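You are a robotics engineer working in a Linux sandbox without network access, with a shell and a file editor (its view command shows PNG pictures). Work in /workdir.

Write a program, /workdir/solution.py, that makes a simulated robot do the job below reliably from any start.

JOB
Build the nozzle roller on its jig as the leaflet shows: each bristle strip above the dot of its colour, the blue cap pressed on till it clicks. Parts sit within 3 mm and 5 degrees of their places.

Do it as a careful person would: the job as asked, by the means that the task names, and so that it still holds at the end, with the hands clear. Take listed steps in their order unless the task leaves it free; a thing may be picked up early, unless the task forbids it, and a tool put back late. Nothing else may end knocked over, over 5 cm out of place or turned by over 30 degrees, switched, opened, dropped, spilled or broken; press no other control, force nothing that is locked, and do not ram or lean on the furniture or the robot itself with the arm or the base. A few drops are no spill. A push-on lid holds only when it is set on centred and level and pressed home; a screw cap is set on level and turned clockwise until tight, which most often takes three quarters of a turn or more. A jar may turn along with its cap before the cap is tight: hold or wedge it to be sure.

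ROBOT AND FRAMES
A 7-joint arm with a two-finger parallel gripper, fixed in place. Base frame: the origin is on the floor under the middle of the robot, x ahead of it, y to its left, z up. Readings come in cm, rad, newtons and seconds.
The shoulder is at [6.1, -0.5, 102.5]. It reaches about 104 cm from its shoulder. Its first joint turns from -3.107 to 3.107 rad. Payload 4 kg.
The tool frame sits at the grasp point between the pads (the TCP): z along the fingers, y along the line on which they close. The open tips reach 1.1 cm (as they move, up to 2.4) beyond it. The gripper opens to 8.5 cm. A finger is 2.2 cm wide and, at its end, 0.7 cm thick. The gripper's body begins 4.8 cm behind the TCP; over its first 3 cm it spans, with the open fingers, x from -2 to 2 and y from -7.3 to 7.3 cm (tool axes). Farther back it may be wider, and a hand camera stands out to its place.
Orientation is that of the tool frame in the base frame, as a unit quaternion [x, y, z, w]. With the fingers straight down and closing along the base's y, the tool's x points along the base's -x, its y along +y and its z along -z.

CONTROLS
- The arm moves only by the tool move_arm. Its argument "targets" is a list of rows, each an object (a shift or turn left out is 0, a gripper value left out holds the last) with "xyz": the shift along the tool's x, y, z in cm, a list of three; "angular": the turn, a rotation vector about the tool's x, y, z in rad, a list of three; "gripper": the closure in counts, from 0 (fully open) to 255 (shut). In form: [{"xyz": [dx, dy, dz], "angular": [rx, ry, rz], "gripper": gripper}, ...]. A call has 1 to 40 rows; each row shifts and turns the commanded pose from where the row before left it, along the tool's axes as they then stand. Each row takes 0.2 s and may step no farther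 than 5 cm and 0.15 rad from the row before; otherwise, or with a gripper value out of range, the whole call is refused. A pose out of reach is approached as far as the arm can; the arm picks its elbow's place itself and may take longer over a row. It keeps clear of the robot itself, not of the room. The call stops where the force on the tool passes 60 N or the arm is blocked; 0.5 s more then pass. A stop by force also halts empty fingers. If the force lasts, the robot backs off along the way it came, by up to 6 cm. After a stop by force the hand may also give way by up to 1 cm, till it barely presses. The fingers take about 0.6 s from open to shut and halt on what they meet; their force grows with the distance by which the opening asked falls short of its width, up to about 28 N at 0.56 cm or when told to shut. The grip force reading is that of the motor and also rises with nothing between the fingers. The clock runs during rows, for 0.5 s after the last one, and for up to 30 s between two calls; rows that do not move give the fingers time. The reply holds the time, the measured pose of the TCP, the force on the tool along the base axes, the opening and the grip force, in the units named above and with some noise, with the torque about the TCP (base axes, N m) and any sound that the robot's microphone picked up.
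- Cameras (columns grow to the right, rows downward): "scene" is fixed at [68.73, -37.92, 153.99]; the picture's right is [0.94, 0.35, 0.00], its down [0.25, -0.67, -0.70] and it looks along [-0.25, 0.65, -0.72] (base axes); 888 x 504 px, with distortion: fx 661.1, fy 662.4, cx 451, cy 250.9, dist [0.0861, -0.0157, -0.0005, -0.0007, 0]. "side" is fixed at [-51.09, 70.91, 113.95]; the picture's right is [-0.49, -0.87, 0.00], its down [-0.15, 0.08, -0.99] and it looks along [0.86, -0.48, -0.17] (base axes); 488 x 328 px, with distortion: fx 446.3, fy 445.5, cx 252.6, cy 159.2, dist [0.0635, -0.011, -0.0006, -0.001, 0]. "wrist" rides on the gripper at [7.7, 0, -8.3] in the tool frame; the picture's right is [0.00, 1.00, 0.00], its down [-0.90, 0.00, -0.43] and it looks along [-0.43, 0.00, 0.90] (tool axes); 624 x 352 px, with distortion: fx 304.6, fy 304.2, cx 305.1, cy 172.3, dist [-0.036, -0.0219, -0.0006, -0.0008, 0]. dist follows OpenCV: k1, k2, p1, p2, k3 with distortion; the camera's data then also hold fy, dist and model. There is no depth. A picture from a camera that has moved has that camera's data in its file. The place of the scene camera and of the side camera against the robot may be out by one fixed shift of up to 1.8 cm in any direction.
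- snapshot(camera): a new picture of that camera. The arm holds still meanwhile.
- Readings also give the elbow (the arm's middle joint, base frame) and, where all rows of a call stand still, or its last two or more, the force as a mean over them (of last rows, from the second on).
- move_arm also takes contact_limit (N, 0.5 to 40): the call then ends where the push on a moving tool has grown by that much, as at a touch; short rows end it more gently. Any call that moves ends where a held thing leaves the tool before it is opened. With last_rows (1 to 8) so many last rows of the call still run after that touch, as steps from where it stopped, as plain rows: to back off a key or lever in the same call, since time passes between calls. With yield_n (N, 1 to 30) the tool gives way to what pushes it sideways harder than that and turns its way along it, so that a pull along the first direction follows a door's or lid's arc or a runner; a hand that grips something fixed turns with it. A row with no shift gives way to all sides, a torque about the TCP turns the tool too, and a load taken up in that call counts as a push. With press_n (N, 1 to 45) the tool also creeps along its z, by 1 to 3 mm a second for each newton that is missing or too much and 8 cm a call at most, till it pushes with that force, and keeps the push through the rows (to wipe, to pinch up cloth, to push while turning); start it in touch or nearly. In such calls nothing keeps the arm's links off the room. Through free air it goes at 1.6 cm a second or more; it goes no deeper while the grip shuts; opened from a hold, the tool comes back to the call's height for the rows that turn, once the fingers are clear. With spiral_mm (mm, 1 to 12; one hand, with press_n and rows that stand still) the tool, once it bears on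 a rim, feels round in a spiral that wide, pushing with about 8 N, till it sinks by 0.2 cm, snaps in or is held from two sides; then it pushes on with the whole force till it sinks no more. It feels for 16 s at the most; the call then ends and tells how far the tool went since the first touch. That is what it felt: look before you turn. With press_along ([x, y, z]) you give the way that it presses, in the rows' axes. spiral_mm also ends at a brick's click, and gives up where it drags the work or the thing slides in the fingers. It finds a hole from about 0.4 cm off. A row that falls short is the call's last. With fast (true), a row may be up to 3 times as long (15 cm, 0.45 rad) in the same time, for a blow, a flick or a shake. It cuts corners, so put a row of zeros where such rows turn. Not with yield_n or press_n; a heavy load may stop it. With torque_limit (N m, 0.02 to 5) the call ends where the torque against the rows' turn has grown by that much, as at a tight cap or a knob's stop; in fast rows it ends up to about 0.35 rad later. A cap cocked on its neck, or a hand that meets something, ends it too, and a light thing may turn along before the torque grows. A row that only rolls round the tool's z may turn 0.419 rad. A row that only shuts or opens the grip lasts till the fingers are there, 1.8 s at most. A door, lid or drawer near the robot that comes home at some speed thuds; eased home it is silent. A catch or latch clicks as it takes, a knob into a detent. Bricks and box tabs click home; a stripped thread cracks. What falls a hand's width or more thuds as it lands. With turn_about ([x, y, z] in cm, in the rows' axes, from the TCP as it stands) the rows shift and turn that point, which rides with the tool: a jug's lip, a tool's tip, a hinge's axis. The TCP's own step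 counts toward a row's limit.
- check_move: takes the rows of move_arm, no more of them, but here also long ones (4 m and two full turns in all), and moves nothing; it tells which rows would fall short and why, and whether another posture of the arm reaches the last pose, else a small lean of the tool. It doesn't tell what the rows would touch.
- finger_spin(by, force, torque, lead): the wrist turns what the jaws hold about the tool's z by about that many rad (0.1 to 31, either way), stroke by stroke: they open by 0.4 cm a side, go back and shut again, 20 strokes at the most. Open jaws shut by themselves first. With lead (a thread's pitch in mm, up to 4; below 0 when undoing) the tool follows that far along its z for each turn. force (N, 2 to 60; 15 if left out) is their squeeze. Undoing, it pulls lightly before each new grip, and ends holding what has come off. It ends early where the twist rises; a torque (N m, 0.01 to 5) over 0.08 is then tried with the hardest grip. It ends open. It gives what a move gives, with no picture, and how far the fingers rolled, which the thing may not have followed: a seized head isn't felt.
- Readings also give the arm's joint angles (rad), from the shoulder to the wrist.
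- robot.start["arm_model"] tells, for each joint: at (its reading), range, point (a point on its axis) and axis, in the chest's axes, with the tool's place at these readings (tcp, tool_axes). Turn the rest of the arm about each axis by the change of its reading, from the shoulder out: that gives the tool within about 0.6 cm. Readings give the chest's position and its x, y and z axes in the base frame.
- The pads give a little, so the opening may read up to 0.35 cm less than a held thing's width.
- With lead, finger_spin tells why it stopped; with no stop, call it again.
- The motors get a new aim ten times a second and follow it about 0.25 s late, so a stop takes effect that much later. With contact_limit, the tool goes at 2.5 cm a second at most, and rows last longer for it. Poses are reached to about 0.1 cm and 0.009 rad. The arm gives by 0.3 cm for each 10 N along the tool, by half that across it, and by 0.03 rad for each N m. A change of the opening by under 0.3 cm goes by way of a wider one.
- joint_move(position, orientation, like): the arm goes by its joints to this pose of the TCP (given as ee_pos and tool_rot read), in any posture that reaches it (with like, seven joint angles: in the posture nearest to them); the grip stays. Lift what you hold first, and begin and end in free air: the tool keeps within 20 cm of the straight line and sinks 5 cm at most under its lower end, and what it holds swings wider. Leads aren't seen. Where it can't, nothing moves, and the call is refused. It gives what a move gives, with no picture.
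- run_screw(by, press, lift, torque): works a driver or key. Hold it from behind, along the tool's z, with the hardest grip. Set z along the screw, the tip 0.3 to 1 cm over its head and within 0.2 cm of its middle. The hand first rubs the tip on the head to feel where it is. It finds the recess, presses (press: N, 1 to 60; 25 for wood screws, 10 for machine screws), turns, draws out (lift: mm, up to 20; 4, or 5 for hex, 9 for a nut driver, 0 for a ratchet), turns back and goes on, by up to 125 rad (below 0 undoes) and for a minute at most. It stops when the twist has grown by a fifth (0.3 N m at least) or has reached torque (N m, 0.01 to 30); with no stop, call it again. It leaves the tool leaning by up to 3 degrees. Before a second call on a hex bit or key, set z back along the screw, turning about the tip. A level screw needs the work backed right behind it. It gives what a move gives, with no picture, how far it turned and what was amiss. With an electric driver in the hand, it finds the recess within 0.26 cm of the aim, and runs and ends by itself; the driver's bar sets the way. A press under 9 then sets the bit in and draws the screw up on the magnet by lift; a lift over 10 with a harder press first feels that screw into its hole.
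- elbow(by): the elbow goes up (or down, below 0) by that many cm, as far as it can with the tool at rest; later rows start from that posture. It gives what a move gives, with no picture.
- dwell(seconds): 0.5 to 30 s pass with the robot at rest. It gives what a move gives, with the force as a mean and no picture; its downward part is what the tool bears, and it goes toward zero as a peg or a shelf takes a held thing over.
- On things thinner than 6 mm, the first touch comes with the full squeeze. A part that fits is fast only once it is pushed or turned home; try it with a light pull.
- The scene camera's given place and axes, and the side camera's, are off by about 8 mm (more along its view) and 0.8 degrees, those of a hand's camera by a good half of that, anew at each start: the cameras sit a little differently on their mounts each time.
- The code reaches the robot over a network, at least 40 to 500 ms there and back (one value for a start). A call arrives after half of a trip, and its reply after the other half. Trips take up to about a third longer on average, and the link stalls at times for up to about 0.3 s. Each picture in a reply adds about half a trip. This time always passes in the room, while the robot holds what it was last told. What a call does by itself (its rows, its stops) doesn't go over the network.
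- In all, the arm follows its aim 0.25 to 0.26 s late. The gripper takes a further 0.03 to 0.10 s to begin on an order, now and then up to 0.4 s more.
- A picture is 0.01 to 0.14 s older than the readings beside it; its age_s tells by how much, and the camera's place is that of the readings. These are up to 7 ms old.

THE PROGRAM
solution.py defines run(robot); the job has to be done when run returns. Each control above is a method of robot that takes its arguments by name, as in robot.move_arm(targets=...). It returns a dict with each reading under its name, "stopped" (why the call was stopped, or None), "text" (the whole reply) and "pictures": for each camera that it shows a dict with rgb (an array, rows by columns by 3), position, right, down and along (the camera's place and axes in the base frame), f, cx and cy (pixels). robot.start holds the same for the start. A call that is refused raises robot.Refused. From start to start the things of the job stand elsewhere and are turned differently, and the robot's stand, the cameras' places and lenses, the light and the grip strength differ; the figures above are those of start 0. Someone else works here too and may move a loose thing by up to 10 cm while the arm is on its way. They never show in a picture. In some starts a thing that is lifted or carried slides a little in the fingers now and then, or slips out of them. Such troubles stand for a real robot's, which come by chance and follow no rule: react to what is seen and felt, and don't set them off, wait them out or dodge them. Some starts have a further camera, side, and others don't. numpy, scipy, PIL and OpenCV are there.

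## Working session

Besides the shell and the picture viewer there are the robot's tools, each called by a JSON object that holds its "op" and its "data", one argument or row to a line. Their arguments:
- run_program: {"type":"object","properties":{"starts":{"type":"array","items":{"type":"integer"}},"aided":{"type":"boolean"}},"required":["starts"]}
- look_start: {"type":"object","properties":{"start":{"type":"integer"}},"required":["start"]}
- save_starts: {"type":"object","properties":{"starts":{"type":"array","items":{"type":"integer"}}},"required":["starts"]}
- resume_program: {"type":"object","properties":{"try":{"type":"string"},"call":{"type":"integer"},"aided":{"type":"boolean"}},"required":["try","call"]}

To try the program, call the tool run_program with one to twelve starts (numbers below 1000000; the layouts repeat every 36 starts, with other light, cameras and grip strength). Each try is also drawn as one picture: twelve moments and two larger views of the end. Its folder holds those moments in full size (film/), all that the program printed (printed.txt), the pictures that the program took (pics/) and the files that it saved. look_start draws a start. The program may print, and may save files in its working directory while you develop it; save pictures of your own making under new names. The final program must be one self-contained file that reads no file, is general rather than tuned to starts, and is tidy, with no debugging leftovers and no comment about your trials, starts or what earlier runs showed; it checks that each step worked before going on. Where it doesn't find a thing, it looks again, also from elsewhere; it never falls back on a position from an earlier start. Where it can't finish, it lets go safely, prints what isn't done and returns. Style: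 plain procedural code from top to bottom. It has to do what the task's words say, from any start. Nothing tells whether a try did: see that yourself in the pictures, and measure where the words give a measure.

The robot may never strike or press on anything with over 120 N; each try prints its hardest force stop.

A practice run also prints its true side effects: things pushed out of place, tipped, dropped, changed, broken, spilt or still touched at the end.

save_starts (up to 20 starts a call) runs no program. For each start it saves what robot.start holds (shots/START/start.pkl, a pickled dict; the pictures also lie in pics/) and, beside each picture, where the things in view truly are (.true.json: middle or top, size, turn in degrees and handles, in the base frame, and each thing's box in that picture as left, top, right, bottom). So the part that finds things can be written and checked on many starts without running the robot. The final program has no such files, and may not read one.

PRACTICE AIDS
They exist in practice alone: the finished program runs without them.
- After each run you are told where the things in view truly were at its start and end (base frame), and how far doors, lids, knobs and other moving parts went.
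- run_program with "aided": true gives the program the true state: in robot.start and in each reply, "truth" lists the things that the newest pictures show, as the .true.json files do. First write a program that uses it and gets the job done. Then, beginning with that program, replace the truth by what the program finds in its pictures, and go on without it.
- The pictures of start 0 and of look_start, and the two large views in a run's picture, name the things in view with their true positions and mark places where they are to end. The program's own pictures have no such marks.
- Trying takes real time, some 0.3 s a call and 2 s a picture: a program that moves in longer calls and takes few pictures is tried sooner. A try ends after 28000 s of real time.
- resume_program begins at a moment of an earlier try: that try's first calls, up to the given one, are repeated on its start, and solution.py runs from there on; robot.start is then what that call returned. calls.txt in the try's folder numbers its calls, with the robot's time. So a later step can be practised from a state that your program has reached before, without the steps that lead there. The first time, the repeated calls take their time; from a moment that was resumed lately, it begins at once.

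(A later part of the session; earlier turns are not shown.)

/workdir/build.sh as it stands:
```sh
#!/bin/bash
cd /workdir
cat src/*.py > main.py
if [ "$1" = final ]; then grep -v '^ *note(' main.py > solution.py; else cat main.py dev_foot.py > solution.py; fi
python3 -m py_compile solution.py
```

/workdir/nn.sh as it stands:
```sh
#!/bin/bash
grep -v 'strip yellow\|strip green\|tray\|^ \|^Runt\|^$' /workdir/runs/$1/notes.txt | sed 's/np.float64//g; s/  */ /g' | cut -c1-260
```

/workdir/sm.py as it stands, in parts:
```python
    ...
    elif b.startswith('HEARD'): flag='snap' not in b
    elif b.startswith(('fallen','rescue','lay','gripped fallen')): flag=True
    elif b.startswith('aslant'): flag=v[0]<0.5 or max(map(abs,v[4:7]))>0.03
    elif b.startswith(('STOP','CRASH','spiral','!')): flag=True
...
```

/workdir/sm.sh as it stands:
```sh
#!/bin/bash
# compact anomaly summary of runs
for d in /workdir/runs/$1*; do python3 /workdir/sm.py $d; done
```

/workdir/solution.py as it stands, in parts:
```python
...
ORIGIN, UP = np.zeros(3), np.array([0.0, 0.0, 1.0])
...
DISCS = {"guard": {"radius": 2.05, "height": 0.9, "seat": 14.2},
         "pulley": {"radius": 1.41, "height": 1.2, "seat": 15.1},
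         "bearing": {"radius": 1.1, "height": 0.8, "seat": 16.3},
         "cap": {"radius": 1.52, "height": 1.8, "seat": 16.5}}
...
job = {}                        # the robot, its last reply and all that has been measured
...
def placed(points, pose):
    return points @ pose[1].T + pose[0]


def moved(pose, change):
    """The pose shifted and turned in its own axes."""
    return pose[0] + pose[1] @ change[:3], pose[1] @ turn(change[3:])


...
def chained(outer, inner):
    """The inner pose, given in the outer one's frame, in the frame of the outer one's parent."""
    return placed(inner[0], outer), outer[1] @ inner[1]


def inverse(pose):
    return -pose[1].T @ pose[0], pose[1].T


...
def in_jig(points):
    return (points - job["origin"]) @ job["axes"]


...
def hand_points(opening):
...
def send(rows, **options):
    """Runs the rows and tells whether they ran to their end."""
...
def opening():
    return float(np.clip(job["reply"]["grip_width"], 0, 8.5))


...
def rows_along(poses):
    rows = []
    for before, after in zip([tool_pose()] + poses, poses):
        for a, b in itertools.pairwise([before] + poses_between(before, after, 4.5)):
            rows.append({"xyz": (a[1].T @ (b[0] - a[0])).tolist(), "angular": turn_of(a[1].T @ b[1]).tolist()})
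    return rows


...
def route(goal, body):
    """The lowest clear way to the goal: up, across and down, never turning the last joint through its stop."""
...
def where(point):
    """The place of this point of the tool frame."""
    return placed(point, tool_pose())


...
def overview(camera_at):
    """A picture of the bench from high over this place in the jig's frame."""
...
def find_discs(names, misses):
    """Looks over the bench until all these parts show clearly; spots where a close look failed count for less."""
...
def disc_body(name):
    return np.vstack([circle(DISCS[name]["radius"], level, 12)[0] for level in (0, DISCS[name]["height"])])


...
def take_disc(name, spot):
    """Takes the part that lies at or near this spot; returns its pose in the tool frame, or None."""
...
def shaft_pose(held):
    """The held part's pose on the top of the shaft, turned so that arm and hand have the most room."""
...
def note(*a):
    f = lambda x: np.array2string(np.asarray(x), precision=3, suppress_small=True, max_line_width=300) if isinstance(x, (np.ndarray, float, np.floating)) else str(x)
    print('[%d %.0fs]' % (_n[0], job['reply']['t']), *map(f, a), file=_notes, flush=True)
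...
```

```bash
cd /workdir && sed -i "s/'lay','gripped fallen'))/'lay'))/; s/    elif b.startswith('aslant')/    elif b.startswith('gripped fallen'): flag=max(map(abs,v[4:7]))>0.2 or not 0.3<v[0]<2.5\n    elif b.startswith('aslant')/; s/b\[:150\]/b[:95]/" sm.py; ./sm.sh 024 | grep -v 'not in\|HEARD\|dropped [0-9]\|slid -0.[34]'; ./nn.sh 024_start31 | grep -v 'bench\|discs' | tail -32 | cut -c1-130
```

```text
024_start12 633s z [71.93, 71.97] felt [0.04, 0.01, 0.01, -0.01, 0.01]
  37 strip fit 0 0.972 0.017 0.724 [ 0.116 0.004 -0.576] [-0.001 0.013 -0. ]
  45 depth 0.526 [ 0.021 0.01 -0.526] [ 0.569 -0.988 -0.2 ]
  48 strip fit 0 0.961 0.002 0.759 [ 0.012 0.015 -0.542] [ 0. -0. -0.]
  54 depth 0.479 [-0.046 0.052 -0.479] [ 0.142 -0.282 -0.4 ]
  57 strip fit 0 0.978 0.019 0.707 [ 0.06 0.002 -0.572] [-0. 0.001 -0. ]
  64 slid 5.757 [-3.5, 0.3, 1.4] 0.38
  111 fallen 0.887 0.027 [3.447 8.431 0.35 ] [ 0.998 0.067 -0.008] 0.242
  111 rescue 6.764 2.3 1.3 False [ 1.15 2.369 10.945] [ 0.25 0.017 -0.968]
  118 lay 3.083 [ 6.505 -11.468 2.883] [ 0.182 0.184 -0.966]
  144 fallen 0.947 0.052 [ 2.993 -15.148 0.284] [ 0.714 0.7 -0.003] 0.026
  144 rescue 3.091 2.3 1.3 True [ 1.15 -2.156 11.62 ] [ 0.546 0.535 -0.645]
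  177 strip fit 3.6 0.749 0.013 0.904 [ 0.223 -0.019 0.001] [-0.001 0. -0.001]
  237 fallen 0.926 0.033 [-20.294 -2.993 0.363] [ 0.922 0.387 -0.005] -0.183
  237 rescue 1.391 2.3 1.3 True [ 1.15 -2.314 11.191] [-0.596 -0.25 -0.763]
  254 depth 0.009 [-0.039 -0.04 -0.009] [-0.427 0.705 0.1 ]
  262 depth -0.027 [-0.03 -0.026 0.027] [ 0.212 -0.07 0.3 ]
  270 depth 0.021 [-0.005 0.027 -0.021] [0.283 0.001 0.9 ]
  279 slid 0.366 [2.3, 1.4, -3.9] 2.35
024_start2 597s z [71.9, 71.98] felt [0.09, 0.01, 0.01, -0.01, 0.01]
  59 STOP stopped in row 6: the held thing left the tool [ 2.9 12.5 17.1]
  90 fallen 0.902 0.013 [ 2.95 13.399 6.519] [-0.018 0.005 1. ] 0.005
  90 rescue 0. 0.42 1.3 True [ 1.7 -0. 12.912] [ 0.018 -0.005 -1. ]
  182 fallen 0.914 0.035 [-13.859 0.83 0.326] [ 0.463 -0.887 0.003] -0.057
  182 rescue 3.833 2.3 1.3 False [1.15 2.184 3.442] [-0.007 0.013 -1. ]
  190 lay 0.575 [-17.327 -10.351 2.645] [-0.015 -0.009 -1. ]
  217 fallen 0.932 0.04 [-15.136 -9.043 0.354] [0.865 0.501 0.001] -0.11
  217 rescue 0.3 2.3 1.3 True [ 1.15 -2.314 11.191] [ 0.557 0.323 -0.765]
024_start23 816s z [71.92, 72.0] felt [0.08, -0.02, -0.01, -0.01, -0.01]
  91 fallen 0.576 0.013 [ 3.885 27.94 2.662] [-0.03 0.976 -0.214] 0.975
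  91 rescue 0. 0.42 1.3 True [ 3.154 -0. 11.207] [-0.014 0.464 -0.886]
  101 aslant 0.841 [-0.555 0.076 0.409] [-0.006 -0.067 0. ]
  186 fallen 0.927 0.022 [-13.58 1.191 0.365] [0.999 0.04 0.001] -0.109
  186 rescue 3.991 2.3 1.3 False [1.15 2.369 7.945] [-0.258 -0.01 -0.966]
  193 lay 0.635 [-18.368 -7.378 2.799] [-0.182 -0.184 -0.966]
  219 fallen 0.93 0.026 [-16.966 -5.961 0.341] [0.703 0.711 0.001] -0.075
  219 rescue 0.874 2.3 1.3 True [ 1.15 -2.314 11.191] [-0.451 -0.457 -0.767]
  228 STOP stopped in row 15: the held thing left the tool [-4.1 0.8 32. ]
  259 fallen 0.932 0.047 [-11.405 -8.039 0.363] [0.726 0.687 0.002] -0.127
  259 rescue 2.476 2.3 1.3 True [ 1.15 -2.156 10.12 ] [ 0.557 0.527 -0.641]
024_start24 764s z [71.9, 71.98] felt [0.08, 0.01, 0.0, 0.01, -0.02]
  69 discs 8 {'guard': (0.29, [-13.4, 0.4, 0.0]), 'pulley': (0.98, [-0.7, 7.2, 0.0]), 'bearing': (0.
  79 fallen 0.934 0.033 [-8.344 3.271 1.405] [0.704 0.709 0.027] -0.188
  79 rescue 3.525 2.3 1.3 False [1.15 2.184 4.942] [ 0.006 0.007 -1. ]
  86 lay 0.798 [-14.276 -11.274 2.483] [ 0.012 0.012 -1. ]
  115 fallen 0.944 0.045 [-14.776 -12.089 0.359] [-0.705 -0.709 -0.005] -0.21
  115 rescue 0.798 2.3 1.3 True [ 1.15 2.156 11.62 ] [ 0.542 0.546 -0.639]
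  134 slid -0.546 [-0.5, 0.1, -1.3] 2.29
  208 fallen 0.909 0.028 [ -6.685 -11.625 0.388] [ 0.183 -0.983 0. ] 0.043
  208 rescue 3.735 2.3 1.3 False [ 1.15 -2.184 3.442] [ 0.003 -0.017 -1. ]
  215 lay 0.146 [-12.38 -12.672 2.663] [ 0.004 0.017 -1. ]
  244 fallen 0.92 0.03 [-12.967 -15.154 0.39 ] [0.261 0.965 0.006] -0.151
  244 rescue 0.356 2.3 1.3 True [ 1.15 2.156 11.62 ] [-0.199 -0.736 -0.647]
  259 depth -0.024 [0.007 0.078 0.024] [-0.142 0.707 0.4 ]
  267 depth -0.024 [-0.014 0.033 0.024] [-0.566 -0.001 1.1 ]
  302 strip fit 0 0.691 0.024 0.724 [-0.204 0.011 -0.118] [ 0.001 -0.017 -0. ]
024_start25 834s z [71.87, 71.97] felt [0.11, -0.0, -0.03, -0.01, 0.01]
  69 fallen 0.916 0.019 [-2.084 8.304 0.313] [ 0.999 -0.045 0.003] -0.212
  69 ! no plan inf
  69 ! drag 8.623 [-6.58 7.984 2.492] [-9. 0. 0.] [ 0.209 0.209 -0.955]
  98 fallen 0.896 0.035 [-10.886 8.272 0.266] [ 0.996 -0.091 0.011] 0.26
  98 rescue 7.02 2.3 1.3 False [1.15 2.184 0.442] [-0.006 0.001 -1. ]
  106 lay 2.576 [ 0.283 -13.583 2.759] [ 0.017 0.005 -1. ]
  133 fallen 0.93 0.046 [ -4.926 -15.092 0.311] [0.965 0.264 0.003] -0.237
  133 rescue 1.63 2.3 1.3 True [ 1.15 2.156 11.62 ] [ 0.741 0.202 -0.64 ]
  250 fallen 0.911 0.023 [-14.373 -1.663 0.406] [0.875 0.484 0.001] -0.153
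  250 rescue 3.525 2.3 1.3 False [1.15 2.184 4.942] [-0.014 -0.008 -1. ]
  257 lay 0.354 [ -3.923 -15.248 2.74 ] [-0.017 -0.005 -1. ]
  283 fallen 0.924 0.041 [ -2.994 -14.839 0.369] [0.965 0.261 0.001] -0.196
  283 rescue 0.292 2.3 1.3 True [ 1.15 -2.314 11.191] [ 0.621 0.168 -0.766]
  298 depth 0.034 [ 0.008 0.002 -0.034] [-0.212 0.071 -0.8 ]
024_start31 1591s z [72.08, 72.0] felt [-0.08, -0.01, -0.03]
  37 strip fit 0 0.943 0.005 0.828 [-0.154 -0.028 -0.023] [ 0.001 -0.019 0. ]
  60 STOP stopped in row 6: the held thing left the tool [ 2.9 12.4 16.9]
  61 STOP stopped in row 1: the held thing left the tool [ 2.9 12.4 16.9]
  94 fallen 0.908 0.007 [ 3.073 13.404 6.523] [ 0.014 -0.001 1. ] -0.004
  94 rescue 0. 2.3 1.3 True [ 1.15 0.88 12.885] [-0.014 0.001 -1. ]
  110 depth 0.12 [-0.024 0.018 -0.12 ] [ 0.071 0.071 -0.6 ]
  118 depth 0.002 [ 0.003 0.059 -0.002] [ 0.281 -0.991 -0.1 ]
  126 depth 0.03 [-0.051 -0.012 -0.03 ] [ 0.141 -0. -0.1 ]
  134 depth -0.018 [-0.005 -0.031 0.018] [ 0.352 -0.637 0.5 ]
  142 depth -0.007 [-0.096 -0.032 0.007] [-0.353 0.354 -0.2 ]
  150 depth -0.014 [0.011 0.023 0.014] [ 0.564 -0.85 -0.2 ]
  181 STOP stopped in row 9: the held thing left the tool [-7. 12.4 30.9]
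  213 fallen 0.916 0.003 [-7.057 13.393 6.587] [-0.004 0.003 -1. ] -0.004
  213 rescue 0. 2.3 1.3 True [ 1.15 0.88 12.885] [-0.004 0.003 -1. ]
  252 fallen 0.874 0.031 [3.752 5.236 2.746] [0.02 0.978 0.207] -0.006
  252 rescue 4.906 2.3 1.3 False [1.15 2.369 1.945] [-0.001 -0.053 -0.999]
  284 fallen 0.9 0.021 [6.392 5.527 0.919] [ 0.049 0.999 -0.006] -0.597
  284 ! no plan inf
  284 ! drag 20.811 [6.49 7.525 3.202] [-0.849 -0.849 0. ] [ 0. 0. -1.]
  316 fallen 0.905 0.022 [7.719 4.898 0.416] [-0.059 0.998 -0.004] 0.156
  316 ! no plan inf
[380 1067s] ! strip not in 6
[392 1092s] mass 2563 [6.731 2.706 5.432] [-0.06 0.621 -0.782] [ 5.696 11.84 17.8 ]
[402 1116s] mass 1661 [6.969 4.196 3.785] [ 0.109 -0.684 0.721] [ 3.273 11.849 14.258]
[402 1116s] fallen 0.88 0.011 [6.837 4.864 0.477] [ 0.044 -0.999 -0.005] 0.066
[402 1116s] ! no plan inf
[402 1116s] ! drag 22.316 [6.249 7.364 2.677] [0.849 0.849 0. ] [ 0.208 -0.209 -0.955]
[409 1170s] ! strip not in 7
[421 1197s] mass 2534 [6.809 2.826 5.473] [-0.059 0.619 -0.783] [ 5.727 11.831 17.768]
[431 1220s] mass 1666 [7.032 4.289 3.826] [ 0.107 -0.655 0.748] [ 3.389 11.669 14.885]
[431 1220s] fallen 0.88 0.01 [6.893 4.96 0.508] [ 0.047 -0.999 -0. ] 0.074
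[431 1220s] ! no plan inf
[431 1220s] ! drag 22.106 [6.704 8.955 2.806] [-0. -1.2 0. ] [ 0. 0. -1.]
[437 1267s] ! strip not in 8
[452 1304s] mass 1275 [5.977 3.566 3.073] [ 0.063 0.95 -0.306] [ 5.614 11.113 14.813]
[462 1335s] mass 1148 [6.84 3.139 2.742] [-0.065 0.965 -0.254] [ 3.353 9.826 11.273]
[462 1335s] fallen 0.882 0.02 [6.98 3.881 0.467] [-0.044 0.999 -0.005] 0.117
[462 1335s] ! no plan inf
[462 1335s] ! drag 25.151 [6.804 7.877 2.745] [-0. -1.2 0. ] [ 0. 0. -1.]
[469 1384s] ! strip not in 9
[484 1420s] mass 1229 [6.208 2.877 2.776] [ 0.083 -0.995 -0.051] [ 3.521 8.909 11.842]
[494 1448s] mass 1330 [7.312 2.35 3.34 ] [-0.15 0.867 -0.475] [ 3.82 12.676 12.296]
[494 1448s] fallen 0.885 0.015 [7.091 2.851 0.401] [-0.047 0.999 -0.008] 0.085
[494 1448s] ! no plan inf
[494 1448s] ! drag 24.282 [6.403 7.349 2.558] [-0. 1.2 0. ] [ 0.208 -0.209 -0.955]
[500 1493s] ! strip not in 10
[512 1518s] mass 2461 [7.213 2.174 5.576] [-0.074 0.599 -0.797] [ 2.662 11.823 17.255]
[522 1543s] mass 1546 [7.374 3.483 3.683] [ 0.168 -0.602 0.781] [ 4.799 11.064 14.705]
[522 1543s] fallen 0.889 0.016 [7.104 4.009 0.421] [ 0.043 -0.999 0.004] 0.059
[522 1543s] ! no plan inf
[522 1543s] ! drag 25.313 [6.932 8.005 2.701] [-0. -1.2 0. ] [ 0. 0. -1.]
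[528 1591s] ! strip not in 11
[528 1591s] ! stopped a green strip could not be fitted
```

```bash
cd /workdir && cat > dev_d.py <<'EOF'

import random as _rd
def fit_strips(): pass
def fit_discs():
    find_discs(list(DISCS), [])
    for name in DISCS:
        if name not in job["blocks"]: continue
        held = take_disc(name, job["blocks"][name]["middle"]); del job["blocks"][name]
        if not held: continue
        beside = moved(shaft_pose(held), np.array([DISCS[name]["radius"] + 0.5, 0, 1.2, 0, 0, 0]))
        rows = rows_along(route(chained(beside, inverse(held)), np.vstack([hand_points(opening()), placed(disc_body(name), held)])))
        k = int(_rd.uniform(0.1, 1.0) * len(rows)); rows = rows[:k + 2] + [{}] * 2
        rows[k] = dict(rows[k], gripper=int(255 - 30 * (opening() + 0.8)))
        send(rows); note('! dropped', name, k, in_jig(where(ORIGIN)).round(1))
    job['robot'].dwell(seconds=3)
    seen = {}
    _pic = raw_picture
    for at in ((-8, -14), (-8, 14), (5, -8), (4, 16), (-20, 0)):
        overview(at)
        for t in _log[-1][3].get('truth', []):
            seen[t['name']] = t
    for k, t in seen.items():
        if any(w in k for w in ('guard', 'toothed', 'sealed', 'bearing cap')):
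            note('! truth', k, in_jig(np.array(t['centre'])).round(1), 'tilt', t['tilt'])
EOF
./build.sh && cat dev_d.py >> solution.py && echo ok
```

```text
ok
```

{"op": "run_program", "data": {
  "starts": [0,4,11,26,27,33],
  "aided": true
}}

```text
start 0: the program ran to its end; ended at 245 s after 101 calls; force stops 0; side effects: none; picture: runs/025_start0/film.png
truly, at the start (base frame, cm): yellow bristle strip middle [41.4, 23.7, 78.5], turned -45.0 degrees; green bristle strip middle [48.4, 30.8, 78.5], turned -45.0 degrees; yellow bristle strip middle [52.0, 34.3, 78.5], turned -45.0 degrees; green bristle strip middle [44.9, 27.2, 78.5], turned -45.0 degrees; red thread guard middle [35.7, 21.4, 72.4], turned 20.0 degrees; white toothed pulley middle [65.2, 30.9, 72.6], turned -9.0 degrees; sealed bearing middle [60.8, 33.3, 72.4], turned -138.0 degrees; blue bearing cap middle [57.5, 5.7, 72.9], turned -56.0 degrees
truly, at the end (base frame, cm): yellow bristle strip middle [41.4, 23.7, 78.5], turned -45.0 degrees; green bristle strip middle [48.4, 30.8, 78.5], turned -45.0 degrees; yellow bristle strip middle [52.0, 34.3, 78.5], turned -45.0 degrees; green bristle strip middle [44.9, 27.2, 78.5], turned -45.0 degrees; red thread guard middle [35.3, 21.4, 72.4], turned 20.0 degrees; white toothed pulley middle [73.3, 22.6, 72.6], turned -34.0 degrees; sealed bearing middle [60.9, 33.6, 72.4], turned -147.0 degrees; blue bearing cap middle [57.6, 5.8, 72.9], turned -41.0 degrees; leaflet middle [73.6, 37.2, 86.8], turned -45.0 degrees
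truly, parts that move: way bar (green end pushed in: it drives in; red: o slides from -5 (shut) to 5 (open) mm: -5 at the start, -5 to -5 on the way, -5 at the end; electric cross screwdriver shaft turns from 0 (shut) to 360 (open) degrees: 0 at the start, 0 to 0 on the way, 0 at the end
Not done: yellow strip, yellow strip, green strip, green strip, guard, pulley, bearing, cap

start 4: the program ran to its end; ended at 196 s after 101 calls; force stops 0; side effects: br cap on the floor; picture: runs/025_start4/film.png
truly, at the start (base frame, cm): yellow bristle strip middle [44.9, 34.3, 78.5], turned -45.0 degrees; green bristle strip middle [52.0, 41.4, 78.5], turned -45.0 degrees; yellow bristle strip middle [55.5, 44.9, 78.5], turned -45.0 degrees; green bristle strip middle [48.4, 37.8, 78.5], turned -45.0 degrees; red thread guard middle [53.9, 24.6, 72.4], turned 64.0 degrees; white toothed pulley middle [65.7, 42.3, 72.6], turned 1.0 degrees; sealed bearing middle [64.7, 11.5, 72.4], turned 70.0 degrees; blue bearing cap middle [68.8, 21.8, 72.9], turned 62.0 degrees
truly, at the end (base frame, cm): yellow bristle strip middle [44.9, 34.3, 78.5], turned -45.0 degrees; green bristle strip middle [52.0, 41.4, 78.5], turned -45.0 degrees; yellow bristle strip middle [55.5, 44.9, 78.5], turned -45.0 degrees; green bristle strip middle [48.4, 37.8, 78.5], turned -45.0 degrees; red thread guard middle [53.7, 24.7, 72.4], turned 66.0 degrees; white toothed pulley middle [65.4, 42.7, 72.6], turned -5.0 degrees; sealed bearing middle [64.8, 11.3, 72.4], turned 89.0 degrees; blue bearing cap middle [-24.0, -144.0, 1.5], turned -53.0 degrees; leaflet middle [74.9, 47.6, 86.8], turned -47.0 degrees; red scrap tray middle [37.3, 48.7, 73.2], turned -45.0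 degrees
truly, parts that move: way bar (green end pushed in: it drives in; red: o slides from -5 (shut) to 5 (open) mm: -5 at the start, -5 to -5 on the way, -5 at the end; electric cross screwdriver shaft turns from 0 (shut) to 360 (open) degrees: 0 at the start, 0 to 0 on the way, 0 at the end
Not done: yellow strip, yellow strip, green strip, green strip, guard, pulley, bearing, cap

start 11: the program ran to its end; ended at 174 s after 92 calls; force stops 0; side effects: none; picture: runs/025_start11/film.png
truly, at the start (base frame, cm): yellow bristle strip middle [41.4, 16.6, 78.5], turned -45.0 degrees; green bristle strip middle [48.4, 23.7, 78.5], turned -45.0 degrees; yellow bristle strip middle [52.0, 27.2, 78.5], turned -45.0 degrees; green bristle strip middle [44.9, 20.2, 78.5], turned -45.0 degrees; red thread guard middle [50.6, 1.4, 72.4], turned -146.0 degrees; white toothed pulley middle [62.8, 24.0, 72.6], turned 111.0 degrees; sealed bearing middle [70.9, 9.2, 72.4], turned 91.0 degrees; blue bearing cap middle [53.4, 36.1, 72.9], turned 69.0 degrees; electric cross screwdriver middle [38.1, 50.9, 87.9], turned -45.0 degrees; way bar (green end pushed in: it drives in; red: o middle [38.4, 51.2, 82.8], slid to -0.5 (shut -0.5, open 0.5); red scrap tray middle [33.8, 31.0, 73.2], turned -45.0 degrees; electric cross screwdriver shaft middle [38.1, 50.8, 77.5], turned to 0.0 degrees (shut 0.0, open 360.0); cross head screw middle [21.0, 48.7, 78.1], turned -45.0 degrees; red belt middle [19.0, 35.3, 74.1], turned -45.0 degrees; cross head screw middle [23.4, 53.1, 78.1], turned -45.0 degrees; grey sole plate middle [14.0, 54.6, 78.6], turned -45.0 degrees
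truly, at the end (base frame, cm): yellow bristle strip middle [41.4, 16.6, 78.5], turned -45.0 degrees; green bristle strip middle [48.4, 23.7, 78.5], turned -45.0 degrees; yellow bristle strip middle [52.0, 27.2, 78.5], turned -45.0 degrees; green bristle strip middle [44.9, 20.2, 78.5], turned -45.0 degrees; red thread guard middle [50.7, 1.4, 72.4], turned -157.0 degrees; white toothed pulley middle [60.9, 19.2, 73.8], turned 125.0 degrees; sealed bearing middle [63.5, 14.0, 73.6], turned 93.0 degrees; blue bearing cap middle [57.2, 28.9, 73.5], turned 23.0 degrees; leaflet middle [73.6, 30.2, 86.8], turned -45.0 degrees
truly, parts that move: way bar (green end pushed in: it drives in; red: o slides from -5 (shut) to 5 (open) mm: -5 at the start, -5 to -5 on the way, -5 at the end; electric cross screwdriver shaft turns from 0 (shut) to 360 (open) degrees: 0 at the start, 0 to 0 on the way, 0 at the end
Not done: yellow strip, yellow strip, green strip, green strip, guard, pulley, bearing, cap

start 26: the program ran to its end; ended at 226 s after 101 calls; force stops 0; side effects: none; picture: runs/025_start26/film.png
truly, at the start (base frame, cm): yellow bristle strip middle [37.8, 27.2, 78.5], turned -45.0 degrees; green bristle strip middle [44.9, 34.3, 78.5], turned -45.0 degrees; yellow bristle strip middle [48.4, 37.8, 78.5], turned -45.0 degrees; green bristle strip middle [41.4, 30.8, 78.5], turned -45.0 degrees; red thread guard middle [40.8, 20.1, 72.4], turned -4.0 degrees; white toothed pulley middle [64.8, 13.2, 72.6], turned 139.0 degrees; sealed bearing middle [54.4, 15.5, 72.4], turned 173.0 degrees; blue bearing cap middle [50.5, 6.7, 72.9], turned -2.0 degrees; leaflet middle [67.8, 38.4, 86.8], turned -42.0 degrees
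truly, at the end (base frame, cm): yellow bristle strip middle [37.8, 27.2, 78.5], turned -45.0 degrees; green bristle strip middle [44.9, 34.3, 78.5], turned -45.0 degrees; yellow bristle strip middle [48.4, 37.8, 78.5], turned -45.0 degrees; green bristle strip middle [41.4, 30.8, 78.5], turned -45.0 degrees; red thread guard middle [40.9, 20.1, 72.4], turned 7.0 degrees; white toothed pulley middle [57.8, 21.1, 74.6], turned -110.0 degrees; sealed bearing middle [54.4, 15.6, 72.4], turned -169.0 degrees; blue bearing cap middle [52.0, 7.8, 73.5], turned -65.0 degrees; leaflet middle [67.8, 38.4, 86.8], turned -42.0 degrees; red scrap tray middle [30.3, 41.6, 73.2], turned -45.0 degrees
truly, parts that move: way bar (green end pushed in: it drives in; red: o slides from -5 (shut) to 5 (open) mm: -5 at the start, -5 to -5 on the way, -5 at the end; electric cross screwdriver shaft turns from 0 (shut) to 360 (open) degrees: 0 at the start, 0 to 0 on the way, 0 at the end
Not done: yellow strip, yellow strip, green strip, green strip, guard, pulley, bearing, cap

start 27: the program ran to its end; ended at 235 s after 99 calls; force stops 0; side effects: br cap on the floor; picture: runs/025_start27/film.png
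truly, at the start (base frame, cm): yellow bristle strip middle [41.4, 23.7, 78.5], turned -45.0 degrees; green bristle strip middle [48.4, 30.8, 78.5], turned -45.0 degrees; yellow bristle strip middle [52.0, 34.3, 78.5], turned -45.0 degrees; green bristle strip middle [44.9, 27.2, 78.5], turned -45.0 degrees; red thread guard middle [63.1, 30.6, 72.4], turned 16.0 degrees; white toothed pulley middle [67.4, 1.5, 72.6], turned -150.0 degrees; sealed bearing middle [54.1, 12.8, 72.4], turned -6.0 degrees; blue bearing cap middle [46.1, 15.0, 72.9], turned -53.0 degrees
truly, at the end (base frame, cm): yellow bristle strip middle [41.4, 23.7, 78.5], turned -45.0 degrees; green bristle strip middle [48.4, 30.8, 78.5], turned -45.0 degrees; yellow bristle strip middle [52.0, 34.3, 78.5], turned -45.0 degrees; green bristle strip middle [44.9, 27.2, 78.5], turned -45.0 degrees; red thread guard middle [61.7, 28.1, 73.6], turned 25.0 degrees; white toothed pulley middle [64.9, 7.6, 72.6], turned -151.0 degrees; sealed bearing middle [48.7, 4.6, 72.4], turned 130.0 degrees; blue bearing cap middle [121.4, -36.0, 0.9], turned 78.0 degrees; leaflet middle [71.7, 36.7, 86.8], turned -45.0 degrees
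truly, parts that move: way bar (green end pushed in: it drives in; red: o slides from -5 (shut) to 5 (open) mm: -5 at the start, -5 to -5 on the way, -5 at the end; electric cross screwdriver shaft turns from 0 (shut) to 360 (open) degrees: 0 at the start, 0 to 0 on the way, 0 at the end
Not done: yellow strip, yellow strip, green strip, green strip, guard, pulley, bearing, cap

start 33: the program ran to its end; ended at 184 s after 94 calls; force stops 0; side effects: none; picture: runs/025_start33/film.png
truly, at the start (base frame, cm): yellow bristle strip middle [44.9, 13.1, 78.5], turned -45.0 degrees; green bristle strip middle [52.0, 20.2, 78.5], turned -45.0 degrees; yellow bristle strip middle [55.5, 23.7, 78.5], turned -45.0 degrees; green bristle strip middle [48.4, 16.6, 78.5], turned -45.0 degrees; red thread guard middle [74.2, 7.0, 72.4], turned 1.0 degrees; white toothed pulley middle [82.4, 5.5, 72.6], turned 84.0 degrees; sealed bearing middle [59.9, -0.3, 72.4], turned 53.0 degrees; blue bearing cap middle [72.2, 14.0, 72.9], turned 150.0 degrees; electric cross screwdriver middle [41.6, 47.3, 87.9], turned -45.0 degrees; cross head screw middle [24.5, 45.2, 78.1], turned -45.0 degrees; red belt middle [22.6, 31.8, 74.1], turned -45.0 degrees; cross head screw middle [26.9, 49.6, 78.1], turned -45.0 degrees; way bar (green end pushed in: it drives in; red: o middle [42.0, 47.6, 82.8], slid to -0.5 (shut -0.5, open 0.5); grey sole plate middle [17.5, 51.1, 78.6], turned -45.0 degrees; purple roller middle [7.1, 42.7, 74.3], turned -45.0 degrees; red scrap tray middle [37.3, 27.4, 73.2], turned -45.0 degrees
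truly, at the end (base frame, cm): yellow bristle strip middle [44.9, 13.1, 78.5], turned -45.0 degrees; green bristle strip middle [52.0, 20.2, 78.5], turned -45.0 degrees; yellow bristle strip middle [55.5, 23.7, 78.5], turned -45.0 degrees; green bristle strip middle [48.4, 16.6, 78.5], turned -45.0 degrees; red thread guard middle [74.4, 6.9, 72.4], turned 4.0 degrees; white toothed pulley middle [82.5, 8.4, 72.6], turned -107.0 degrees; sealed bearing middle [61.3, 0.2, 72.4], turned 78.0 degrees; blue bearing cap middle [71.5, 13.8, 72.9], turned 147.0 degrees; leaflet middle [72.7, 29.3, 86.8], turned -45.0 degrees
truly, parts that move: way bar (green end pushed in: it drives in; red: o slides from -5 (shut) to 5 (open) mm: -5 at the start, -5 to -5 on the way, -5 at the end; electric cross screwdriver shaft turns from 0 (shut) to 360 (open) degrees: 0 at the start, 0 to 0 on the way, 0 at the end
Not done: yellow strip, yellow strip, green strip, green strip, guard, pulley, bearing, cap
```

```bash
cd /workdir && for d in runs/025*; do echo $d; grep -h '! ' $d/notes.txt | sed 's/^\[[^]]*\] ! //; s/  */ /g' | cut -c1-80; done
```

```text
runs/025_start0
dropped guard 6 [-18.1 16.3 19.5]
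dropped pulley 15 [ 0.4 -1.3 21.7]
dropped bearing 7 [ 8.7 6.6 21.2]
dropped cap 10 [-9.4 -7.6 23. ]
truth red thread guard [-18. 16.1 0.4] tilt 0
truth white toothed pulley [ 9.8 -9.9 0.6] tilt 0
truth sealed bearing [8.8 6.7 0.4] tilt 0
truth blue bearing cap [-13.1 -10.7 0.9] tilt 0
runs/025_start11
dropped guard 9 [-14.6 -3.3 23. ]
dropped pulley 14 [ 2.8 1.4 22.9]
dropped bearing 13 [ 0.8 -0.7 22.9]
dropped cap 11 [ 7. 12.1 23. ]
truth red thread guard [-16.2 -3.9 0.4] tilt 0
truth white toothed pulley [3.6 1.5 1.8] tilt 0
truth sealed bearing [ 1.8 -4. 1.6] tilt 0
truth blue bearing cap [ 7.8 11. 1.5] tilt 90
runs/025_start26
dropped guard 9 [-12.8 5.6 22.9]
dropped pulley 13 [-1.8 0.6 23. ]
dropped bearing 5 [-8.5 -6.4 17.4]
dropped cap 9 [-15.6 -8.8 23. ]
truth red thread guard [-14.8 6.2 0.4] tilt 0
truth white toothed pulley [-2.1 -5. 2.6] tilt 90
truth sealed bearing [-8.4 -6.5 0.4] tilt 0
truth blue bearing cap [-15.6 -10.3 1.5] tilt 90
runs/025_start27
dropped guard 12 [ 3.5 1.8 23. ]
dropped pulley 12 [ -5.6 -11.8 23. ]
dropped bearing 7 [-10.6 -3.3 21.1]
dropped cap 16 [-1.4 1.5 21.8]
truth red thread guard [5.5 2.3 1.6] tilt 0
truth white toothed pulley [ -6.7 -14.5 0.6] tilt 0
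truth sealed bearing [-20.3 -5.2 0.4] tilt 0
truth blue bearing cap [ 2.6 -85.3 -71.1] tilt 180
runs/025_start33
dropped guard 3 [ 4.4 -11.5 13.9]
dropped pulley 8 [ 6.9 -16.4 23. ]
dropped bearing 10 [-7.9 -4.6 23.1]
dropped cap 8 [ 7. -4.4 23. ]
truth red thread guard [ 4.5 -11.7 0.4] tilt 0
truth white toothed pulley [ 11.3 -16.4 0.6] tilt 180
truth sealed bearing [-9.5 -7.2 0.4] tilt 0
truth blue bearing cap [ 7.3 -4.8 0.9] tilt 0
runs/025_start4
dropped guard 5 [-12.6 0.3 17.2]
dropped pulley 3 [ 8.1 4.7 13.8]
dropped bearing 4 [-14.1 -16.7 15.8]
dropped cap 13 [-0.9 -3.8 22.9]
truth red thread guard [-12.6 0.4 0.4] tilt 0
truth white toothed pulley [8.4 4.9 0.6] tilt 0
truth sealed bearing [-14.2 -16.9 0.4] tilt 0
truth blue bearing cap [-186.7 -64.4 -70.5] tilt 87
```

```bash
cd /workdir && ls && wc -l src/* && cat build.sh && cat src/10_head* src/15_const* src/20_geom* src/30_pics*
```

```text
__pycache__
base.py
build.sh
cam.py
dev_d.py
dev_drop.py
dev_foot.py
dev_x.py
ed.py
lay.py
main.py
nn.sh
offline.py
old
p.py
pics
runs
sheet.py
shots
sm.py
sm.sh
solution.py
src
start0
truth.py
u28.py
u30.py
u31.py
u32.py
u33.py
u34.py
u35.py
u36.py
u37.py
u40.py
u41.py
u42.py
u43.py
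u44.py
u45.py
v
   13 src/10_head.py
   41 src/15_const.py
   74 src/20_geom.py
  111 src/30_pics.py
   26 src/35_fit.py
  111 src/40_room.py
  206 src/50_move.py
  311 src/60_survey.py
  141 src/70_strips.py
  263 src/80_discs.py
  256 src/85_fallen.py
   64 src/90_run.py
 1617 total
#!/bin/bash
cd /workdir
cat src/*.py > main.py
if [ "$1" = final ]; then grep -v '^ *note(' main.py > solution.py; else cat main.py dev_foot.py > solution.py; fi
python3 -m py_compile solution.py
"""Builds the nozzle roller: four bristle strips, guard, pulley, bearing and cap.

Lengths are in cm, angles in rad, forces in N. A pose is a pair (position, rotation matrix).
"""
import itertools

import cv2
import numpy as np
from scipy import ndimage
from scipy.optimize import least_squares
from scipy.spatial.transform import Rotation

ORIGIN, UP = np.zeros(3), np.array([0.0, 0.0, 1.0])

# Sizes of the workpieces and fixtures; heights count from the bench top.
BENCH_HEIGHT = 72.0             # first guess only, the jig fit measures it
PLATE_HALF, PLATE_TOP = 5.5, 1.2
DOT_CIRCLE, DOT_RADIUS = 3.7, 0.81
CORE_RADIUS, CORE_FOOT, CORE_TOP = 1.77, 2.2, 14.2
SHAFT_RADIUS, SHAFT_TOP = 0.4, 18.0
SLOT_FLOOR, SLOT_HALF, NECK_HALF = 0.92, 0.467, 0.25
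STRIP_LENGTH, STRIP_DEPTH, FOOT_HALF, FOOT_THICK = 11.9, 2.3, 0.41, 0.23
WEB_HALF, WEB_DEPTH, BRISTLE_INSET = 0.21, 1.1, 0.3
STRIP_RADIUS = 0.98             # from the core's axis to the back of a seated strip
STRIP_PINCH = np.array([1.75, 0.0, 10.4])     # the middle of the patch that the pads hold
STRIP_MIDDLE = np.array([STRIP_DEPTH, 0.0, STRIP_LENGTH]) / 2
RACK_TOP, RACK_STRIP_TOP = 3.6, 12.5
TRAY_TOP = 2.4
NEXT_STATION = 36.0             # the hand keeps off the bench beyond this, on the rack's side
LEAFLET_HALF, LEAFLET_TOP, LEAFLET_SLOPE, LEAFLET_FOOT = 21.2, 29.7, 0.32, 12.0
LEAFLET_MARK = np.array([1.45, -10.1, 4.8])   # the blue middle of its top view, from the middle of its lower edge
DISCS = {"guard": {"radius": 2.05, "height": 0.9, "seat": 14.2},
         "pulley": {"radius": 1.41, "height": 1.2, "seat": 15.1},
         "bearing": {"radius": 1.1, "height": 0.8, "seat": 16.3},
         "cap": {"radius": 1.52, "height": 1.8, "seat": 16.5}}
BORE_RADIUS = 0.43
SEAL_INNER, SEAL_OUTER, SEAL_TOP = 0.6, 0.94, 0.72    # the bearing's black ring

# Hue, spread of hue (degrees) and least saturation.
COLOURS = {"purple": (270, 24, 0.3), "blue": (220, 20, 0.42), "green": (135, 38, 0.3),
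           "yellow": (49, 12, 0.61), "red": (358, 14, 0.45)}

# The wrist camera in the tool frame, and how far its view is tipped toward the fingers.
CAMERA_PLACE, CAMERA_TIP = np.array([7.7, 0.0, -8.3]), np.radians(25.5)

LOOK_HEIGHT = 6.0               # how far above its grasp the hand stops to look at a part
PLAN_STEP = 0.15                # grid of the bench plan on which the round parts are sought

job = {}                        # the robot, its last reply and all that has been measured


def need(condition, trouble):
    if not condition:
        raise RuntimeError(trouble)


# ---------------------------------------------------------------- geometry

def turn(vector):
    return Rotation.from_rotvec(vector).as_matrix()


def turn_of(matrix):
    return Rotation.from_matrix(matrix).as_rotvec()


def unit(vectors):
    return vectors / np.maximum(np.linalg.norm(vectors, axis=-1, keepdims=True), 1e-9)


def wrap(angle):
    return (angle + np.pi) % (2 * np.pi) - np.pi


def toward(angle):
    """Level unit vector(s) at this angle from the base's x."""
    return np.stack([np.cos(angle), np.sin(angle), np.zeros_like(angle, float)], -1)


def bearing_of(vector):
    return np.arctan2(vector[1], vector[0])


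def placed(points, pose):
    return points @ pose[1].T + pose[0]


def moved(pose, change):
    """The pose shifted and turned in its own axes."""
    return pose[0] + pose[1] @ change[:3], pose[1] @ turn(change[3:])


def raised(pose, height):
    return pose[0] + height * UP, pose[1]


def chained(outer, inner):
    """The inner pose, given in the outer one's frame, in the frame of the outer one's parent."""
    return placed(inner[0], outer), outer[1] @ inner[1]


def inverse(pose):
    return -pose[1].T @ pose[0], pose[1].T


def hand_down(heading, lean=0.0):
    """Fingers down, the camera looking toward heading; lean tips the fingers that way too."""
    return turn(heading * UP) @ turn([0.0, -lean, 0.0]) @ np.diag([-1.0, 1.0, -1.0])


def lattice(*axes):
    return np.stack(np.meshgrid(*axes, indexing="ij"), -1).reshape(-1, len(axes)).astype(float)


def circle(radius, height, count):
    """Points and tangents of a level circle."""
    angles = (np.arange(count) + 0.5) * 2 * np.pi / count
    return radius * toward(angles) + height * UP, toward(angles + np.pi / 2)


def segment(start, end, count):
    """Points and tangents of a straight edge."""
    start, end = np.array(start, float), np.array(end, float)
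    return np.linspace(start, end, count), np.tile(unit(end - start), (count, 1))


def joined(pieces):
    return tuple(np.concatenate(column) for column in zip(*pieces))


# ---------------------------------------------------------------- pictures

def camera_of(picture):
    axes = np.array([picture["right"], picture["down"], picture["along"]], float).T
    lens = np.array([[picture["f"], 0, picture["cx"]], [0, picture.get("fy", picture["f"]), picture["cy"]], [0, 0, 1]])
    return {"rgb": np.asarray(picture["rgb"], np.float32), "position": np.array(picture["position"], float),
            "axes": axes, "lens": lens, "dist": np.array(picture.get("dist", np.zeros(5)), float)}


def remounted(cam, mount):
    """The camera shifted and turned, in its own axes, by the error of its mount."""
    return dict(cam, position=cam["position"] + cam["axes"] @ mount[:3], axes=cam["axes"] @ turn(mount[3:6]))


def project(cam, points):
    """Pixels of the points; those behind or far beside the camera land far outside the picture."""
    local = (points - cam["position"]) @ cam["axes"]
    depth = np.maximum(local[..., 2], 1e-3)
    x, y = local[..., 0] / depth, local[..., 1] / depth
    square = x * x + y * y
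    k1, k2, p1, p2, k3 = cam["dist"]
    held = np.minimum(square, 2.2)
    gain = 1 + held * (k1 + held * (k2 + held * k3))
    inside = square < 2.2
    bent = np.stack([x * gain + inside * (2 * p1 * x * y + p2 * (square + 2 * x * x)),
                     y * gain + inside * (p1 * (square + 2 * y * y) + 2 * p2 * x * y)], -1)
    return np.clip(bent * np.diag(cam["lens"])[:2] + cam["lens"][:2, 2], -5000, 5000)


def point_at_height(cam, pixel, height):
    flat = cv2.undistortPoints(np.array([[pixel]], float), cam["lens"], cam["dist"])[0, 0]
    ray = cam["axes"] @ np.append(flat, 1.0)
    return cam["position"] + ray * (height - cam["position"][2]) / min(ray[2], -0.02)


def sample(image, pixels):
    """The image's values at these pixels; zero outside it."""
    flat = pixels.reshape(-1, 2).astype(np.float32)
    count = len(flat)
    flat = np.vstack([flat, np.zeros((-count % 1000, 2), np.float32)]).reshape(-1, 1000, 2)
    values = cv2.remap(np.asarray(image, np.float32), flat, None, cv2.INTER_LINEAR)
    return values.reshape(-1, *image.shape[2:])[:count].reshape(pixels.shape[:-1] + image.shape[2:])


def in_frame(cam, pixels, margin=4):
    rows, columns = cam["rgb"].shape[:2]
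    return np.all((pixels > margin) & (pixels < np.array([columns, rows]) - 1 - margin), -1)


def colour_map(cam, name, slack=0.0):
    """How surely each pixel has this colour, from 0 to 1; slack admits paler shades."""
    hue, saturation, value = cv2.split(cv2.cvtColor(cam["rgb"], cv2.COLOR_RGB2HSV))
    middle, spread, least = COLOURS[name]
    off = np.abs((hue - middle + 180) % 360 - 180)
    return (np.clip((spread - off) / 4 + 0.5, 0, 1) * np.clip((saturation + slack - least) / 0.12 + 0.5, 0, 1)
            * np.clip((value - 18) / 12, 0, 1))


def blobs(weights, least):
    """Label picture and (label, middle pixel, area) of the patches with at least so many pixels."""
    count, labels, stats, middles = cv2.connectedComponentsWithStats((weights > 0.5).astype(np.uint8))
    return labels, [(i, middles[i], stats[i, 4]) for i in range(1, count) if stats[i, 4] >= least]


def outline_mask(cam, points):
    """The pixels that the convex body round these points covers."""
    mask = np.zeros(cam["rgb"].shape[:2], np.uint8)
    ahead = points[(points - cam["position"]) @ cam["axes"][:, 2] > 1]
    if len(ahead) > 2:
        cv2.fillConvexPoly(mask, cv2.convexHull(np.round(project(cam, ahead)).astype(np.int32)), 1)
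    return mask


def image_normals(cam, points, tangents):
    pixels = project(cam, points)
    along = unit(project(cam, points + 0.02 * tangents) - pixels)
    return pixels, along, along[..., ::-1] * [1, -1]


def nearest_edges(cam, points, tangents, reach):
    """For each model point: the strongest edge across it within reach pixels, its normal and its contrast."""
    pixels, along, normal = image_normals(cam, points, tangents)
    steps = np.arange(-reach - 1.5, reach + 1.51, 0.25)
    line = pixels[:, None] + steps[None, :, None] * normal[:, None]
    profile = np.mean([sample(cam["rgb"], line + side * along[:, None]) for side in (-0.7, 0, 0.7)], 0)
    slope = np.linalg.norm(profile[:, 6:] - profile[:, :-6], axis=2)
    steps = steps[3:-3]
    peak = np.argmax((slope * (1 - 0.25 * (steps / reach) ** 2))[:, 3:-3], 1) + 3
    near = np.take_along_axis(slope, peak[:, None] + np.arange(-3, 4), 1)
    weights = np.maximum(near - 0.75 * near[:, 3:4], 0) + 1e-6
    offset = steps[peak] + 0.25 * (weights @ np.arange(-3, 4)) / weights.sum(1)
    contrast = near[:, 3] * (near[:, 3] > np.maximum(near[:, 0], near[:, 6])) * in_frame(cam, pixels)
    return pixels + offset[:, None] * normal, normal, contrast


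def colour_balance(rgb):
    """Gains that make the picture's bright, plain surfaces grey."""
    pixels = rgb[::3, ::3].reshape(-1, 3) + 1
    light = pixels.mean(1)
    chosen = (light > np.percentile(light, 45)) & (pixels.max(1) < 253)
    if chosen.sum() < 100:
        return np.ones(3, np.float32)
    return (1 / np.median(pixels[chosen] / light[chosen, None], 0)).astype(np.float32)


def unhidden(cam, names):
    """The pixels that neither the fingers nor these obstacles cover."""
    covered = sum(outline_mask(cam, block_corners(job["blocks"][name])) for name in names if name in job["blocks"])
    return (cam["free"] & (covered == 0)).astype(np.float32)
```

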